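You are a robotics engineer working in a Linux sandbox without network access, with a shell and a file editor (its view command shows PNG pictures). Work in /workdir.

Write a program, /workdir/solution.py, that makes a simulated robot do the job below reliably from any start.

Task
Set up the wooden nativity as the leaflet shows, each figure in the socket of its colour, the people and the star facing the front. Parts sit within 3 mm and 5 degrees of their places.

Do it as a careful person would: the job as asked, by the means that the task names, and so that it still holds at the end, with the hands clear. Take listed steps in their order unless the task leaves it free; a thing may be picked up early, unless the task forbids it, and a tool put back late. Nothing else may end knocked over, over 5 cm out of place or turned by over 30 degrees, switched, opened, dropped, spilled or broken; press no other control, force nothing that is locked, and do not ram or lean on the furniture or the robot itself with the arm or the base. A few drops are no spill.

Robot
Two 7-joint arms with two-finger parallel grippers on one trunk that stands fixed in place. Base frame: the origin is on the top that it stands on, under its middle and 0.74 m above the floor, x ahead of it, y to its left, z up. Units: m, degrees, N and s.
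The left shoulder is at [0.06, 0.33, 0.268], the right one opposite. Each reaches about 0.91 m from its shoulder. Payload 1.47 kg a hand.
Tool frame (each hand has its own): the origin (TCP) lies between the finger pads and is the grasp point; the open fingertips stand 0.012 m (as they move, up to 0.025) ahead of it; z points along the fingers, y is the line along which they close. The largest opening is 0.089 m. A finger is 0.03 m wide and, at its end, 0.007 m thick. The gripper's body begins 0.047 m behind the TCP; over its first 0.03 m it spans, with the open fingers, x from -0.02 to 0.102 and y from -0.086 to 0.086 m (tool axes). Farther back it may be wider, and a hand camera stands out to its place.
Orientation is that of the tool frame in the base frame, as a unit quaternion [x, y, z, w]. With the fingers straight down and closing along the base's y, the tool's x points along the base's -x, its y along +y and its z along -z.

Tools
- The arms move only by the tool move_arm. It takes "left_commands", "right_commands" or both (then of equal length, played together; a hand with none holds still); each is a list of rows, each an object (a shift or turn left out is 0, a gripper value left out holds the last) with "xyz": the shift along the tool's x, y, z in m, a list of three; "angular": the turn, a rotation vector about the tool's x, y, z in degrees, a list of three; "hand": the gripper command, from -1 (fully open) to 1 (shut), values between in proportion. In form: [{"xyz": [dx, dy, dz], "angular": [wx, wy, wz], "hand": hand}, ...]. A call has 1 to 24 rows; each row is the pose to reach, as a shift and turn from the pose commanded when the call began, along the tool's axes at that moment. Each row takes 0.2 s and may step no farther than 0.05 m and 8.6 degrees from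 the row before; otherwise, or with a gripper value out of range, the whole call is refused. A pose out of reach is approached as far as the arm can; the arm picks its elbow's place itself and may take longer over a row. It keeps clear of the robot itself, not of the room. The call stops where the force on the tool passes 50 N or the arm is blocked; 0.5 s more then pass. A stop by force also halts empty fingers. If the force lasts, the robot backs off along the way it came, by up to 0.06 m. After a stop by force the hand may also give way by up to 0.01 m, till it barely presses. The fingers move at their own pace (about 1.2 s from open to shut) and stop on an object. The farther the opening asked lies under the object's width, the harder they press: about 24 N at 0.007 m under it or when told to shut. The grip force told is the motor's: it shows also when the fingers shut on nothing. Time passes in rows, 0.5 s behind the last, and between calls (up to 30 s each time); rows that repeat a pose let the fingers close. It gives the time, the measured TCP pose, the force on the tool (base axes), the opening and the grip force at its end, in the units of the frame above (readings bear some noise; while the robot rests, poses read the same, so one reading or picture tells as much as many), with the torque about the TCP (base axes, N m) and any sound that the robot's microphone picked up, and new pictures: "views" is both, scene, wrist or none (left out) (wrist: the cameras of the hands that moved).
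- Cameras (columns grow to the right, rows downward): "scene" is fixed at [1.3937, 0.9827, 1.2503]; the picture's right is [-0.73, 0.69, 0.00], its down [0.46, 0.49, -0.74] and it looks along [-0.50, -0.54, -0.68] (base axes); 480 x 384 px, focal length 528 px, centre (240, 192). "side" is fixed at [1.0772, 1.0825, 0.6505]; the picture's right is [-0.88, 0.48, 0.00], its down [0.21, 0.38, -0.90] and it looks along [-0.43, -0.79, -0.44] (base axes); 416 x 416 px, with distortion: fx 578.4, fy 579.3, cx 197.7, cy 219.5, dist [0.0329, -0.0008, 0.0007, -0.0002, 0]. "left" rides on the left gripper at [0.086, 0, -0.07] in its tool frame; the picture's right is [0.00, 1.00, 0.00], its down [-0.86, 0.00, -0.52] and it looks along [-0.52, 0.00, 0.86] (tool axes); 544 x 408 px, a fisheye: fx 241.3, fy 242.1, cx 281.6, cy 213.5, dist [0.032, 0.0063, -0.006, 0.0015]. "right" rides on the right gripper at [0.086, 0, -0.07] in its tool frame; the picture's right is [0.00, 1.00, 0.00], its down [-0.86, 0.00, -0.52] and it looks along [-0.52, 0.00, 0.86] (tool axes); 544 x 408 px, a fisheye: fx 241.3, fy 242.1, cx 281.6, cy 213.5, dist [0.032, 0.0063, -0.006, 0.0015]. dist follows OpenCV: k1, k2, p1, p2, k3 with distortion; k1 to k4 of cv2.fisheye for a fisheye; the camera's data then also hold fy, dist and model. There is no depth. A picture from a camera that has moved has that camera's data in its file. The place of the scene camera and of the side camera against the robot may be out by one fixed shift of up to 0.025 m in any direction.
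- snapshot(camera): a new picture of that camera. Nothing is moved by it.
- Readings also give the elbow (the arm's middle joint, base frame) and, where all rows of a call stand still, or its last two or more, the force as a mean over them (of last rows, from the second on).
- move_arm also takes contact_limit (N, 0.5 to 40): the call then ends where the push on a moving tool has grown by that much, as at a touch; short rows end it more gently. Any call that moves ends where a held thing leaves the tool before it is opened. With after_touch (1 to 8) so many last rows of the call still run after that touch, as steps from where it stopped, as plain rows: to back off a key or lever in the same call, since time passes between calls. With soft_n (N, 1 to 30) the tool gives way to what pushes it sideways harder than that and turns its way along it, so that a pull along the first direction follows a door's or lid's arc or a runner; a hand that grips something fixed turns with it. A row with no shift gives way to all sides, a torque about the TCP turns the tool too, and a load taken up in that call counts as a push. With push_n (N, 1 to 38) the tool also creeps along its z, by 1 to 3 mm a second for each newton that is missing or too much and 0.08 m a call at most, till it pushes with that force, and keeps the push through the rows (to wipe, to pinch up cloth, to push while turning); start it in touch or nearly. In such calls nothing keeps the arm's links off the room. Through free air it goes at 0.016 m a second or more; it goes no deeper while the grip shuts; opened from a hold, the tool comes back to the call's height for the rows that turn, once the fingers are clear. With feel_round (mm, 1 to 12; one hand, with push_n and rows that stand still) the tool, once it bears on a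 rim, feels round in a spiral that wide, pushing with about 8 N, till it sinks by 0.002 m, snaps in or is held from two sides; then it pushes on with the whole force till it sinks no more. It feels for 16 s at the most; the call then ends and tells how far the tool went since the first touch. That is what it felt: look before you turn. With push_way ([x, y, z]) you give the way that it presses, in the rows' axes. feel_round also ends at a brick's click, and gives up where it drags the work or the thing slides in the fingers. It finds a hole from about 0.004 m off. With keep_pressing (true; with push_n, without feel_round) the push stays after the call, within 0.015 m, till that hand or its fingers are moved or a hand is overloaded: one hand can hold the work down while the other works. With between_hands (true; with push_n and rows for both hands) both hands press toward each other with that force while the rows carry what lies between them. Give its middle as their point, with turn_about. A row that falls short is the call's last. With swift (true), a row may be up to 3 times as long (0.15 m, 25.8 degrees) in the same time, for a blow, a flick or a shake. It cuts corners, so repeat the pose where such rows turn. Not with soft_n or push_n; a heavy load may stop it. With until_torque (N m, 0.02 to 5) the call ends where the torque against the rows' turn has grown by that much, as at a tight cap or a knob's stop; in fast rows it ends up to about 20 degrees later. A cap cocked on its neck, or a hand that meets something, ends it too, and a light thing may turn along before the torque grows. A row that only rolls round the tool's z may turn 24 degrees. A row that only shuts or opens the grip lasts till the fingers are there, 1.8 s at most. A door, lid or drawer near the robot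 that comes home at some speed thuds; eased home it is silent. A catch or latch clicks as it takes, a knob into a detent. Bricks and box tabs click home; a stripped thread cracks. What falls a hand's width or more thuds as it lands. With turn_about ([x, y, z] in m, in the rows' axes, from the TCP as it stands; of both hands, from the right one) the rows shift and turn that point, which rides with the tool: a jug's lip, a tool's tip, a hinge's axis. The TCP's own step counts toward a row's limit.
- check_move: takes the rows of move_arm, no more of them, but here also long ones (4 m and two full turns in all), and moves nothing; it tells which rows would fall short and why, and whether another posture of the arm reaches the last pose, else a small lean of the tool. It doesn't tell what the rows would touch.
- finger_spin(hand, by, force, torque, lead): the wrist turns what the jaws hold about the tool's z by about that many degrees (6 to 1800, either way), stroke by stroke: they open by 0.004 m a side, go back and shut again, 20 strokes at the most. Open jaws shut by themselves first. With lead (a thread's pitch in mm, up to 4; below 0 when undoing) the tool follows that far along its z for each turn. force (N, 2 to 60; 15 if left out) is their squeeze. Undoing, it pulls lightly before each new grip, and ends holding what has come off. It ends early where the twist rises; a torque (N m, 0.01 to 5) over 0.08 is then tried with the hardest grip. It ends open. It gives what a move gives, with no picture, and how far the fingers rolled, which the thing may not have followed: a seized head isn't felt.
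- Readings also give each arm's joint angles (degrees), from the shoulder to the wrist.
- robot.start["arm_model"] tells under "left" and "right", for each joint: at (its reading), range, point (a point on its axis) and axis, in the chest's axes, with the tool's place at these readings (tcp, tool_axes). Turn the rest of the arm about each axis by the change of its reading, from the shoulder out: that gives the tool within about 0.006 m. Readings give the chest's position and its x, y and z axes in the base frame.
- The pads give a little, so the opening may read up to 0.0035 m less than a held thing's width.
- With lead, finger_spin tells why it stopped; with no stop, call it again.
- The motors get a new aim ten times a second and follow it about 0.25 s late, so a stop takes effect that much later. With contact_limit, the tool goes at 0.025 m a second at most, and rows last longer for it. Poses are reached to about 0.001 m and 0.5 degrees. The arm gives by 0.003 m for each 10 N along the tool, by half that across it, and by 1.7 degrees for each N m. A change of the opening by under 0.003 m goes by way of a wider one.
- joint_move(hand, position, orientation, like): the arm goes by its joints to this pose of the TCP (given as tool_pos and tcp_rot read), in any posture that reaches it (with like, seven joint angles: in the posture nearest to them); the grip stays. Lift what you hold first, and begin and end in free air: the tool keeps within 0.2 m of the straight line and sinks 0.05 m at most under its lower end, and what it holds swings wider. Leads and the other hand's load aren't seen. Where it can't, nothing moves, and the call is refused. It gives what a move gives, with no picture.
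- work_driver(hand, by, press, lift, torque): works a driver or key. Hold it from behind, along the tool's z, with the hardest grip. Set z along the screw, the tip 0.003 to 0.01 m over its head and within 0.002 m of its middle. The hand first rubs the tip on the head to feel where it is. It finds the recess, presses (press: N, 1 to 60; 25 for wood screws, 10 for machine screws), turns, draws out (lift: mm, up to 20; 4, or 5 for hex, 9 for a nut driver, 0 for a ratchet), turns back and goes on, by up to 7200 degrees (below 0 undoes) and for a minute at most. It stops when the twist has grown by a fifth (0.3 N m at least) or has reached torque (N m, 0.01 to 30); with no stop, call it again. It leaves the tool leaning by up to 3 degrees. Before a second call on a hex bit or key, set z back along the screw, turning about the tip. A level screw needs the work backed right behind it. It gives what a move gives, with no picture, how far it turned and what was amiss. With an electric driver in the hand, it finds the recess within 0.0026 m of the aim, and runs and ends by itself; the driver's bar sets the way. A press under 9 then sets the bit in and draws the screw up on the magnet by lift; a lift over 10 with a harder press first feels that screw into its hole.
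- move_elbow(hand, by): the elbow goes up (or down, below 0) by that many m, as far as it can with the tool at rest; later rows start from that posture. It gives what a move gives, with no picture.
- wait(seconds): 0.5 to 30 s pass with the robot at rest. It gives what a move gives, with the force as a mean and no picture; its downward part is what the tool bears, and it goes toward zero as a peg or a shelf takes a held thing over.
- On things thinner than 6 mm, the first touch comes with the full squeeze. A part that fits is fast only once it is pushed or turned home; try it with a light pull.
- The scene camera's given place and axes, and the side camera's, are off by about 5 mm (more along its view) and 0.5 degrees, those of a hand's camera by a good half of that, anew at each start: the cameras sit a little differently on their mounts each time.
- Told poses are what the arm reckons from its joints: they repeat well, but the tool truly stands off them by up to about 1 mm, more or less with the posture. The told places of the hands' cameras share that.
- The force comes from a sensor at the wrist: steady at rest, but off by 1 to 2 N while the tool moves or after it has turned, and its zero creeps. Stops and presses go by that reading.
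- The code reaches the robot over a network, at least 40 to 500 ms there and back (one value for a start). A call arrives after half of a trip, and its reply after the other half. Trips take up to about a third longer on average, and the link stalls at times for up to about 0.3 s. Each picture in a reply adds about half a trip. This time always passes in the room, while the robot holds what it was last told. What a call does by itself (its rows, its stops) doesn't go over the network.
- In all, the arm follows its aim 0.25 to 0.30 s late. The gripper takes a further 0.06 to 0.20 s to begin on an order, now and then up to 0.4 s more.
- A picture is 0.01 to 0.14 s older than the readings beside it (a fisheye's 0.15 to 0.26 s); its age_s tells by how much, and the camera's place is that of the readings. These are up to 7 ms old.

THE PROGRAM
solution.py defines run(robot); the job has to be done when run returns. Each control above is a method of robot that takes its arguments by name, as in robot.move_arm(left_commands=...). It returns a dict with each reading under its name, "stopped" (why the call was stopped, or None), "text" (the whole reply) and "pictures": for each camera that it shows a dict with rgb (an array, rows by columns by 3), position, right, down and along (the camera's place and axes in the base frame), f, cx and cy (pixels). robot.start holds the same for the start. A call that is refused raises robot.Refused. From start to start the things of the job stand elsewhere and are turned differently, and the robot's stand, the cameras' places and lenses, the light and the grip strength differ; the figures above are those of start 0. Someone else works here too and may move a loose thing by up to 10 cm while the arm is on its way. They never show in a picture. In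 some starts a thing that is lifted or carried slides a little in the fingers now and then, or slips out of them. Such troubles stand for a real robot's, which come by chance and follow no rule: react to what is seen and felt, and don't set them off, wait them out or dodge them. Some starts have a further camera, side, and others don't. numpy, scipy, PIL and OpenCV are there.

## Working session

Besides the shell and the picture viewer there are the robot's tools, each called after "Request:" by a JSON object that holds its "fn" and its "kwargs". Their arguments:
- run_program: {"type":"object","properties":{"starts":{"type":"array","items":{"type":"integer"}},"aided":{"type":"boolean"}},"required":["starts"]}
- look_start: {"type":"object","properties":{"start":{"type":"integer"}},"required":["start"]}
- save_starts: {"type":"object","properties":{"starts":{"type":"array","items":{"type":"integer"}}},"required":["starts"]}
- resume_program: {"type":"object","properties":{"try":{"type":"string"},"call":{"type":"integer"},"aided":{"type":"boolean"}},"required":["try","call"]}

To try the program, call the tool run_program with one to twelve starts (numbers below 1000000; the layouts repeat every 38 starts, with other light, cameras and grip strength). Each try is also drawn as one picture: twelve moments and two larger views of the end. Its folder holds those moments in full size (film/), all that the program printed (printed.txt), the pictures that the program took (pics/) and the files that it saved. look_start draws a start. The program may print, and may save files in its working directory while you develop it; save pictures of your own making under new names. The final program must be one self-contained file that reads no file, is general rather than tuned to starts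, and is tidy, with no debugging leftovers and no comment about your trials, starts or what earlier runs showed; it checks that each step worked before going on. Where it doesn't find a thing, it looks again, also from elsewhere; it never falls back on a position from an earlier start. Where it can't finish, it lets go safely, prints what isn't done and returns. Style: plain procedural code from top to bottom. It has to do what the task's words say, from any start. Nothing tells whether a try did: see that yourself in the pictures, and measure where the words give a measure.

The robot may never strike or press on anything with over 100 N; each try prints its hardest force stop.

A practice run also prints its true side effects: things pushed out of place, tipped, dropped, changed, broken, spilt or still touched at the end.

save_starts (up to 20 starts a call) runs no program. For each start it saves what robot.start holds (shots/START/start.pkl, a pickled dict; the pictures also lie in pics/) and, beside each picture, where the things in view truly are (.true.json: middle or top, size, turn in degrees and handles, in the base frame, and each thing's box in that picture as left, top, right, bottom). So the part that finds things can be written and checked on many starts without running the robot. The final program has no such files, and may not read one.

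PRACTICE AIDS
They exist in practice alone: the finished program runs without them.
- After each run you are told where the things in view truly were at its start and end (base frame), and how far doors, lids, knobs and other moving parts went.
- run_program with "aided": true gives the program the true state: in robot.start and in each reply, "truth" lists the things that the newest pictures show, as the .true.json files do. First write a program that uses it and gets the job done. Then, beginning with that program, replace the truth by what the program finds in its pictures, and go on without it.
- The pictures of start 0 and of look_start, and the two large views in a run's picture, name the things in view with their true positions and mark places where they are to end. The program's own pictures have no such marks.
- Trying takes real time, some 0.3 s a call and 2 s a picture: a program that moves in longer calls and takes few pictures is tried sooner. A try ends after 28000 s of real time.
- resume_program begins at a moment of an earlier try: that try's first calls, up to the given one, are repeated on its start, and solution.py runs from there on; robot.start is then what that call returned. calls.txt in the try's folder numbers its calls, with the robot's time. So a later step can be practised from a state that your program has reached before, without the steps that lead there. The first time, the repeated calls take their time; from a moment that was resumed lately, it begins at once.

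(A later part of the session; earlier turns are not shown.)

```bash
cd /workdir && ls && wc -l src/*.py && cat mk.sh && cat s2.sh && cat src/10_head.py
```

```text
__pycache__
cam.py
dc.sh
dev
lg.sh
mk.sh
pics
pt.sh
rs.py
runs
s2.sh
shots
sm.py
solution.py
src
start0
tr.py
   158 src/10_head.py
   323 src/20_shapes.py
    33 src/25_hand.py
   248 src/30_vision.py
   292 src/40_find.py
   315 src/50_arm.py
   268 src/60_look.py
   265 src/70_plan.py
   319 src/80_work.py
  2221 total
#!/bin/bash
# mk.sh [final|survey]
cd /workdir
if [ "$1" = final ]; then cat src/*.py | grep -v '#D$' | cat -s | python3 -c "
import sys,re
s=sys.stdin.read()
s=re.sub(r'\n\n(?=def |@functools|# -----)','\n\n\n',s)
s=re.sub(r'(# -----[^\n]*)\n\n\n',r'\1\n\n',s)
sys.stdout.write(s)" > solution.py
elif [ "$1" = survey ]; then cat src/*.py | sed 's/^SURVEY_ONLY = False/SURVEY_ONLY = True/' > solution.py
else cat src/*.py > solution.py; fi
python3 -m py_compile solution.py && wc -l solution.py
#!/bin/bash
/workdir/sm.py $1 | sed 's/| [a-z ]*: i-\?[01]\/([^)]*) \?|/|/g; s/| [a-z ]*: i-\?[01]\/([^)]*) \?|/|/g; s/| [a-z ]*: i[0-9]* w-\?[01]\/([^)]*) \?|/|w|/g'
"""Set up the wooden nativity, step by step as its leaflet shows.

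Every part is found by fitting its shape to the hand cameras' pictures.  A grip is chosen that is
clear of all else both where the part is and where it goes, the part is measured again in the
fingers, eased into its place, and checked there.

Lengths are in mm and angles in degrees; poses are 4 x 4 matrices in the base frame.  A part's own
frame has its origin under the middle of its foot, z up, and its front towards -y.
"""
import functools
import itertools
from types import SimpleNamespace as Record

import cv2
import numpy as np
from scipy.ndimage import gaussian_filter
from scipy.optimize import least_squares
from scipy.spatial import cKDTree
from scipy.spatial.transform import Rotation

HANDS = ("left", "right")
SIDE = {"left": 1, "right": -1}
OTHER = {"left": "right", "right": "left"}
UP = np.array([0.0, 0.0, 1.0])
CORNERS = np.array(list(itertools.product((-1, 1), repeat=3)))
UPRIGHT = np.array([0.0, -15.0, 0.0, 110.0, 0.0, 85.0, 0.0])
STRETCHED = 38
PEOPLE = ("mother", "father", "angel", "red king", "green king", "purple king")
MARKED = ("mother", "father", "red king", "green king", "purple king", "roof", "gable")
TABLE = (150, 790, -680, 680)
SLABS = {"plinth": [(-160, 160, -95, 95, 20)], "roof": [(-98, 98, -47, 47, 6)],
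         "rack": [(-130, 130, -55, 205, 8), (-127, 127, 121, 199, 18), (-50, 50, -30, 30, 28)]}

# The leaflet's steps: name, kind, place on the plinth, how deep it goes in or on, what it rests on.
POSTS = ("left post", "right post")
STEPS = [
    ("manger", "manger", (0, 32, 8), 12, ()),
    ("baby", "baby", (0, 32, 32), 5, ()),
    ("mother", "mother", (-41, 40, 8), 12, ()),
    ("father", "father", (41, 40, 8), 12, ()),
    ("ox", "ox", (-121, 22, 8), 12, ()),
    ("donkey", "donkey", (121, 22, 8), 12, ()),
    ("wall", "wall", (0, 78, 8), 12, ()),
    ("left fence", "fence", (-121, 78, 8), 12, ()),
    ("right fence", "fence", (121, 78, 8), 12, ()),
    ("left post", "post", (-72, 8, 8), 12, ()),
    ("right post", "post", (72, 8, 8), 12, ()),
    ("roof", "roof", (0, 41, 106), 18, POSTS),
    ("gable", "gable", (0, 8, 112), 12, POSTS),
    ("star", "star", (0, 8, 154), 11, ("gable",)),
    ("llama", "llama", (-118, -56, 8), 12, ()),
    ("angel", "angel", (-48, -56, 8), 12, ()),
    ("red king", "red king", (40, -56, 8), 12, ()),
    ("green king", "green king", (85, -56, 8), 12, ()),
    ("purple king", "purple king", (130, -56, 8), 12, ())]
ON_TOP = ("baby", "roof", "gable", "star")
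INDOORS = ("manger", "baby", "mother", "father", "wall")
FIND_ORDER = ("roof", "wall", "post", "fence", "gable", "mother", "purple king", "green king",
              "red king", "father", "ox", "donkey", "angel", "llama", "manger", "baby", "star")
SURVEY_ONLY = False  #D
RESUME = None  #D
ONLY = None  #D
MAX_TROUBLES = 4  #D
DROP = ()  #D
LOOKS_THE_SAME_AFTER = {"manger": 180, "fence": 180, "star": 180, "post": 30}
FREE_SPOTS = [(-4, -50, 20), (85, -22, 20), (-85, -24, 20), (0, -22, 20)]
TABLE_SPOTS = [(x, y, 0) for x in (140, 205, -205) for y in (-50, 50)]
PLINTH_EDGE_SPOTS = [(-130, -70, 20), (0, -70, 20), (130, -70, 20)]
RACK_SPOTS = [(0, 0, 28), (-102, 160, 18), (-85, 175, 18), (0, 177, 18)]


def note(job, *words):  #D
    import pickle  #D
    with open("log.txt", "a") as log, np.printoptions(precision=2, suppress=True, linewidth=200):  #D
        print(f"{job.time:6.1f}", *[round(w, 2) if isinstance(w, float) else w for w in words], file=log)  #D
    with open("states.pkl", "ab") as f:  #D
        pickle.dump(dict(time=job.time, tag=" ".join(map(str, words[:3])).strip(), poses={n: t.pose for n, t in job.things.items()}, vacated=job.vacated,  #D
                         arms={h: dict(tool=a.tool, joints=a.joints, mount=a.mount, gains=a.gains, opening=a.opening, parked=a.parked, grip=a.grip and vars(a.grip), load=a.load and a.load.name) for h, a in job.arms.items()}), f)  #D


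def states_of(run):  #D
    import pickle  #D
    f, out = open(f"/workdir/runs/{run}/states.pkl", "rb"), []  #D
    while f.peek(1): out.append(pickle.load(f))  #D
    return out  #D


def restore(job, state):  #D
    for n, pose in state["poses"].items(): (job.things.get(n) or add_thing(job, n, n, 0)).pose = pose  #D
    job.vacated, job.time = state["vacated"], state["time"]  #D
    for h, a in state["arms"].items():  #D
        vars(job.arms[h]).update({**a, "grip": a["grip"] and Record(**a["grip"]), "load": a["load"] and job.things[a["load"]]})  #D


# ---------------------------------------------------------------- poses

def shift(x=0.0, y=0.0, z=0.0):
    pose = np.eye(4)
    pose[:3, 3] = x, y, z
    return pose


def turn(x=0.0, y=0.0, z=0.0):
    """The turn with this rotation vector."""
    pose = np.eye(4)
    pose[:3, :3] = cv2.Rodrigues(np.radians([float(x), float(y), float(z)]))[0]
    return pose


def about(point, rotation):
    return shift(*point) @ turn(*rotation) @ shift(*-np.asarray(point))


def taken_to(pose, other):
    """A pose, turned as it is, at the position of another."""
    return shift(*other[:3, 3] - pose[:3, 3]) @ pose


def inverse(pose):
    return np.linalg.inv(pose)


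def moved(pose, points):
    return np.asarray(points, float) @ pose[:3, :3].T + pose[:3, 3]


def unit(vectors):
    return vectors / (np.linalg.norm(vectors, axis=-1, keepdims=True) + 1e-12)


def heading(vector):
    return np.degrees(np.arctan2(vector[1], vector[0]))


def bearing(angle):
    return turn(z=angle)[:3, 0]


def tilt(pose):
    return np.degrees(np.arccos(np.clip(pose[2, 2], -1, 1)))


def turn_between(first, second):
    """The rotation vector, in base axes, that turns the first pose into the second."""
    return Rotation.from_matrix(second[:3, :3] @ first[:3, :3].T).as_rotvec(degrees=True)


def gap(first, second, point=(0, 0, 0)):
    """How far apart two poses of one thing are: at one of its points, and in angle."""
    return (np.linalg.norm(moved(first, point) - moved(second, point)),
            np.linalg.norm(turn_between(first, second)))


def tool_pose(position, yaw, lean=0.0):
    """Fingers down and the camera on the side of yaw; a lean swings the fingers to that side."""
    return shift(*position) @ turn(z=yaw) @ turn(x=180) @ turn(y=lean)
```

```bash
cd /workdir && cat src/80_work.py
```

```text
# ---------------------------------------------------------------- handling the parts

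def mind_neighbours(job, part, view):
    """Check that the loose things round a part are still where they were."""
    for other in missing_neighbours(job, part, [view]):
        found = search(job, other, [view], around(other.pose, 150))
        if found:
            other.pose = found.pose
        elif part.mishaps % 2 == 0:
            hunt(job, other)
            raise RuntimeError(f"the {other.name} next to it had to be looked for")


def pick_up(job, part, plan):
    arm, grip = plan.arm, plan.grip
    make_way(job, arm)
    travel(job, arm, tool_path(part.pose, grip))
    set_fingers(job, arm, way_in(part.pose, grip)[0][1])
    view = look(job, arm)
    if on_plinth(job, part.pose):
        see_plinth(job, view)
    found = see_again(job, part, view)
    seen = found.support > 0.33 if part.mishaps else found.sure
    if not seen or gap(found.pose, part.pose, part.shape.middle)[0] > 6:
        raise RuntimeError("it is no longer where it was")
    part.pose = found.pose if found.plain > 25 else taken_to(part.pose, found.pose)
    mind_neighbours(job, part, view)
    tools, openings = zip(*way_in(part.pose, grip))
    if gap(arm.tool, tools[0])[1] > 12 or crowding(part, part.pose, grip, surroundings(job, part), -1) == np.inf:
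        raise RuntimeError("the way to it is no longer free")

    glide(job, arm, tools[:1])
    if glide(job, arm, tools[1:4], 5, contact_limit=5) and gap(arm.tool, tools[3])[0] > 2.5:
        raise RuntimeError("the fingers met something")
    aside, _, deeper = (inverse(tools[3]) @ arm.tool)[:3, 3]
    set_fingers(job, arm, 0)
    note(job, "  shut", arm.opening, aside, deeper, arm.force)  #D
    glide(job, arm, tools[4:], 3.5)
    if part.kind == "roof": note(job, "  scoop", arm.opening, arm.force)  #D
    if not grip.width - 4 < arm.opening < grip.width + 4:
        set_fingers(job, arm, max(openings[0], arm.opening + 6))
        raise RuntimeError("the fingers did not get hold of it")
    taken = grip.pose @ shift(aside, 0, deeper)
    arm.load, arm.grip = part, Record(**{**vars(grip), "pose": taken, "taken": taken})
    arm.grip.in_doubt, part.has_dropped = tilt(part.pose) > 2.5, is_fallen(part.pose) and not plan.final
    if tilt(part.pose) < 2 and not on_plinth(job, part.pose):
        job.vacated.append(part.pose[:3, 3])
    clear = tools[0] if is_fallen(part.pose) and not grip.length else lifted(part.pose, grip)
    if glide(job, arm, [between(arm.tool, clear, 0.3)], 7) or glide(job, arm, [clear], 15):
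        raise RuntimeError("it did not come up")
    note(job, "  lifted", arm.opening, arm.force)  #D


def views_from_aside(job, arm, own_views):
    """The other hand's view, if it can get one, of what this one holds."""
    part, side = arm.load, job.arms[OTHER[arm.hand]].points[0] * (8, 1, 0)
    screens = np.concatenate([moved(pose, shape.solid) for shape, pose in in_the_way(job, part)])
    spots = moved(part.pose, part.shape.skin.points[:40])

    def blocked(eye):
        share = hidden(eye, spots, screens).mean()
        return 20 * share if share < 0.7 else np.inf

    distance, lean = (175, -30) if own_views else (210, 0)
    if own_views:
        side = max(CORNERS * (0.7, 1, 0) @ arm.tool[:3, :3].T, key=side.dot)
    try:
        views = [look_at(job, moved(part.pose, part.shape.middle), heading(side), distance, lean, blocked=blocked)]
    except RuntimeError:
        views = []
    make_way(job, arm)
    for view in views:
        see_plinth(job, view, trust_plinth=bool(own_views))
    return views


def fit_load(job, arm, views):
    """Two fits of a held part: as it was taken, and as it may have slid and swung between the pads."""
    part, others = arm.load, in_the_way(job, arm.load)
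    taken, pads = arm.tool @ inverse(arm.grip.taken), arm.grip.taken @ shift(z=15)
    if part.kind == "roof":
        pads, tight, loose = taken @ pads, (0.3, 0.3, 0.3, 0.03, 0.2, 0.03), (3, 0.7, 4, 0.2, 3, 0.2)
    else:
        pads = taken @ shift(z=pads[2, 3]) @ turn(z=heading(pads[:3, 1]) - 90)
        roll = 4 if part.kind in PEOPLE else 0.03
        tight, loose = (0.3, 0.25, 0.1, 0.03, 0.2, roll), (0.4 * len(views) ** 3, 0.25, 3, 0.03, 6, roll)
        if arm.grip.in_doubt and len(views) > 1:
            loose = (3, 0.5, 3, 1, 6, roll + 1)
    firm = fit(part.shape, taken, views, tight, others, pads, (5, 3, 2))
    starts = [nudged(taken, pads, (0, 0, 0, 0, swing * 300 / part.shape.radius, 0)) for swing in range(-2, 3)]
    starts = [shift(z=-slide) @ start for slide in (-3, 2, 7, 12, 18) for start in starts]
    fits = [fit(part.shape, start, views, loose, others, pads, (8, 4, 2)) for start in starts + [taken]]
    for found in fits:
        found.merit = found.support - 0.012 * min(abs(turn_between(taken, found.pose) @ pads[:3, 1]), 12)
    slid = max(fits, key=lambda found: (found.merit - 0.2) * found.count)
    note(job, "  held", firm.change, firm.support, round(firm.count), "| slid", (inverse(pads) @ slid.pose @ inverse(taken) @ pads)[:3, 3], turn_between(taken, slid.pose) @ pads[:3, :3], slid.support, len(views))  #D
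    for found in (firm, slid):
        twist = turn_between(taken, found.pose) @ taken[:3, 2]
        if part.kind in PEOPLE and abs(twist) < 6:
            found.pose = found.pose @ turn(z=-twist)
    if firm.support < 0.35:
        firm.pose = taken
    return firm, slid


def has_hold(arm):
    return arm.opening > arm.grip.width - 4


def see_load(job, arm, thorough=False):
    """Measure the plinth, and how the held part sits in the fingers; in doubt, also from aside."""
    part, grip, views = arm.load, arm.grip, []
    if part.kind != "roof":
        views.append(look(job, arm))
        see_plinth(job, views[0])
        firm, slid = fit_load(job, arm, views)
        grip.pose = inverse(firm.pose) @ arm.tool
        thorough |= slid.support > firm.support + 0.15 and sum(gap(slid.pose, firm.pose)) > 2.5
    if has_hold(arm) and (thorough or grip.in_doubt or not views):
        firm, slid = fit_load(job, arm, views + views_from_aside(job, arm, views))
        has_slid = slid.support > 0.36 and slid.merit > firm.support + (0.03 if views else -0.03)
        grip.pose = grip.taken = inverse((slid if has_slid else firm).pose) @ arm.tool
        grip.in_doubt = False
    if not has_hold(arm):
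        raise RuntimeError("it has slipped out")
    part.pose = arm.tool @ inverse(grip.pose)


def put_down(job, part, plan):
    arm, depth = plan.arm, part.depth * plan.final

    def goal():
        return places(job, part)[plan.number] if plan.final else plan.goal

    def over(above):
        return shift(z=above) @ way_in(goal(), arm.grip)[-1][0]

    def height():
        return part.pose[2, 3] - goal()[2, 3]

    def line_up(above, thorough=False):
        see_load(job, arm, thorough)
        distance, angle = gap(arm.tool, over(above))
        if angle > 4 and crowding(part, goal(), arm.grip, surroundings(job, part), -1) == np.inf:
            raise RuntimeError("it has turned too far in the fingers")
        return distance + angle

    for _ in range(3):
        travel(job, arm, tool_path(goal(), arm.grip)[::-1])
        if line_up(lift_of(arm.grip)) < 20:
            break
    if glide(job, arm, [over(lift_of(arm.grip)), over(depth + 8)], 5, contact_limit=5) and height() > depth + 20:
        raise RuntimeError("it met something")
    part.in_doubt = False
    for attempt, (along, across) in enumerate(((0, 0), (0, 0), (3.2, 0), (-3.2, 0), (0, 2.5), (0, -2.5))):
        if attempt < 2 and line_up(depth + 8, thorough=attempt > 0) > 6:
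            glide(job, arm, [shift(z=10) @ arm.tool, over(depth + 15)], 3, contact_limit=5)
        aim = shift(*along * np.cross(arm.tool[:3, 1], UP) + across * arm.tool[:3, 1])
        glide(job, arm, [aim @ over(depth + 3), aim @ over(-0.3)], 1.5, contact_limit=4)
        note(job, "  insert", attempt, (inverse(goal()) @ part.pose)[:3, 3], turn_between(goal(), part.pose), arm.force)  #D
        if height() < 1.5 or not plan.final:
            break
        rim = max(height(), depth - 1)
        for step, radius in enumerate((1.2, 2.2, 0, 1.5)):
            if height() > 1.5 and (step < 2 or height() < rim - 2):
                press_down(job, arm, radius)
                note(job, "  wiggled" if radius else "  pushed", (inverse(goal()) @ part.pose)[:3, 3], turn_between(goal(), part.pose), arm.force)  #D
        if height() < min(5, depth / 2.4):
            part.in_doubt = abs(height()) > 1.5
            glide(job, arm, [shift(z=1.5) @ arm.tool])
            break
        glide(job, arm, [shift(z=max(depth + 8 - height(), 5)) @ arm.tool], 5)
    else:
        raise RuntimeError("it does not go in")
    let_go(job, arm, goal())


def let_go(job, arm, pose):
    """Leave a part in this pose: the way into its grip, backwards."""
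    part = arm.load
    tools, openings = zip(*way_in(pose, arm.grip))
    tools = arm.tool @ inverse(tools[-1]) @ tools[::-1]
    glide(job, arm, tools[1:-3], 3.5)
    arm.load, part.pose = None, pose
    set_fingers(job, arm, openings[0])
    glide(job, arm, tools[-3:], 11)


def set_aside(job, arm):
    """Put a held part down in a free spot, or failing that on whatever is under it."""
    part, room = arm.load, surroundings(job, arm.load)
    stands = free_stands(job, part) + free_stands(job, part, lying=True)
    for pose in sorted(stands, key=lambda pose: sum(gap(pose, part.pose)) + 10 * tilt(pose)):
        if (has_hold(arm) and crowding(part, pose, arm.grip, room) < np.inf
                and best_posture(arm, tool_path(pose, arm.grip), room) is not None):
            try:
                return put_down(job, part, Record(arm=arm, goal=pose, final=False))
            except (RuntimeError, job.robot.Refused):
                break
    if arm.opening > 1:
        glide(job, arm, [shift(z=-arm.tool[2, 3]) @ arm.tool], 3, contact_limit=3)
        let_go(job, arm, part.pose)


def back_off(job):
    """After a mishap: get the hands clear, with nothing in them."""
    for arm in job.arms.values():
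        if arm.load:
            set_fingers(job, arm, 0)
        if arm.tool[2, 3] < 120:
            glide(job, arm, [shift(z=130 - arm.tool[2, 3]) @ arm.tool], 11)
        if arm.load and arm.opening > 1:
            set_aside(job, arm)
        if arm.load:
            arm.load.pose[2, 3], arm.load.has_dropped, arm.load = 8, True, None


def is_in_place(job, part):
    """The star is too small for a picture to tell its turn closely; the flat pads set that."""
    distance, angle = off_its_place(job, part)
    note(job, "  off", part.name, distance, angle)  #D
    return distance < 3 and tilt(part.pose) < 3 and angle < (8 if part.kind == "star" else 3.8)


def set_up(job, part, look_first=False):
    """Bring a part to its place and see that it is there; tell whether that worked."""
    troubled = True
    for attempt in range(14):
        try:
            note(job, "=====", part.name, attempt)  #D
            if troubled:
                back_off(job)
            if job.plinth_in_doubt:
                find_plinth_again(job)
            troubled = False
            if attempt or look_first or part.kind in MARKED or part.pose is None or tilt(part.pose) > 1:
                locate(job, part)
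            if is_in_place(job, part):
                return True
            plan = plan_for(job, part, surroundings(job, part)) or plan_to_make_room(job, part)
            if not plan:
                raise RuntimeError("there is no grip for it")
            note(job, "  plan", plan.arm.hand, "final" if plan.final else "VIA%.0f" % tilt(plan.goal) + (":" + plan.part.name.replace(" ", "_")) * (plan.part is not part), plan.grip.width, plan.grip.pose[:3, 3], plan.grip.pose[:3, 2], plan.grip.pose[:3, 0], job.info[0], job.info[1], np.array(job.info[2]))  #D
            pick_up(job, plan.part, plan)
            if part.name in DROP and not part.mishaps: drop(job, part, plan)  #D
            put_down(job, plan.part, plan)
        except Exception as trouble:
            note(job, "  TROUBLE", part.name, trouble)  #D
            if not isinstance(trouble, (RuntimeError, job.robot.Refused)): import traceback; print(traceback.format_exc())  #D
            print(f"{part.name}: {trouble}")
            part.mishaps, troubled = part.mishaps + 1, True
            if part.mishaps > MAX_TROUBLES: return False  #D
    return False


def drop(job, part, plan):  #D
    arm, random = plan.arm, np.random.default_rng(int(job.time * 10))  #D
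    mode, lean = random.random(), random.uniform(0, 25)  #D
    if mode < 0.35:  #D
        glide(job, arm, [shift(z=-random.uniform(0, 0.6) * lift_of(arm.grip)) @ arm.tool]); lean = random.uniform(0, 4)  #D
    else:  #D
        stops = [arm.joints] + find_route(job, arm, tool_path(plan.goal, arm.grip)[::-1])  #D
        at = min(random.uniform(0.1, 1.25), 0.999) * (len(stops) - 1)  #D
        for stop in stops[1:int(at) + 1] + [stops[int(at)] + at % 1 * (stops[int(at) + 1] - stops[int(at)])]:  #D
            if abs(stop - arm.joints).max() > 1: swing_to(job, arm, stop)  #D
    glide(job, arm, [about(moved(part.pose, part.shape.middle), bearing(random.uniform(0, 360)) * lean * min(1, 35 / part.shape.radius)) @ arm.tool])  #D
    note(job, "  DROP", part.name, mode, part.pose[:3, 3])  #D
    set_fingers(job, arm, arm.opening + 12); job.robot.wait(seconds=0.5); set_fingers(job, arm, 0)  #D
    raise RuntimeError("dropped")  #D


def out_of_place(job, parts):
    """Those of some parts that two last looks at the whole show not to be in their places."""
    plinth = job.things["plinth"]
    views = []
    for side in (-25, 25):
        views.append(look_at(job, moved(plinth.pose, (0, 10, 70)), heading(-plinth.pose[:3, 1]) + side, 260, -30))
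        see_plinth(job, views[-1], trust_plinth=len(views) > 1)
    fits = [fit(part.shape, part.pose, views, (0.3, 0.3, 0.3, 0, 0, 0.3), in_the_way(job, part)) for part in parts]
    note(job, "last look", *[f"{p.name[:8]} {f.support:.2f}/{f.count:.0f}" for p, f in zip(parts, fits)])  #D
    return [part for part, found in zip(parts, fits) if found.count > 60 and found.support < 0.37]


def run(robot):
    import pickle; first = pickle.load(open(f"/workdir/runs/{RESUME[0]}/first.pkl", "rb")) if RESUME else {k: v for k, v in robot.start.items() if k != "pictures"}  #D
    pickle.dump(first, open("first.pkl", "wb")); globals()["make_arm"] = functools.partial(lambda f, start, hand: f(first, hand), make_arm)  #D
    job = Record(robot=robot, arms={hand: make_arm(robot.start, hand) for hand in HANDS}, things={},
                 parts=[], vacated=[], plinth_in_doubt=False, shapes=all_shapes(), random=np.random.default_rng(0))
    take_readings(job, robot.start)
    for name, kind, place, depth, under in STEPS:
        part = add_thing(job, name, kind, 28 if kind == "roof" else 8)
        part.place, part.depth, part.under = place, depth, under
        part.mishaps, part.in_doubt, part.has_dropped = 0, False, False
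        job.parts.append(part)
    if RESUME: restore(job, states_of(RESUME[0])[RESUME[1]]); take_readings(job, robot.start)  #D
    if RESUME: globals()["survey"] = lambda job: None  #D
    undone = list(job.parts)
    try:
        survey(job)
        pickle.dump(({n: t.pose for n, t in job.things.items()}, {h: a.mount for h, a in job.arms.items()}), open("survey.pkl", "wb"))  #D
        if SURVEY_ONLY: return  #D
        for again in (False, True):
            for part in list(undone):
                if ONLY and part.name not in ONLY: undone.remove(part); continue  #D
                has_to_wait = part.name in ON_TOP and part is not undone[0]
                if not has_to_wait and set_up(job, part, again):
                    undone.remove(part)
            undone += out_of_place(job, [part for part in job.parts if part not in undone and part.name not in INDOORS])
            undone.sort(key=job.parts.index)
            if ONLY or DROP: break  #D
    except (RuntimeError, robot.Refused) as trouble:
        print("Stopped:", trouble)
    try:
        back_off(job)
        for arm in job.arms.values():
            make_way(job, arm)
    except (RuntimeError, robot.Refused) as trouble:
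        print("The hands could not be taken aside:", trouble)
    print("Not done: " + ", ".join(part.name for part in undone) if undone else "The nativity is set up.")
```

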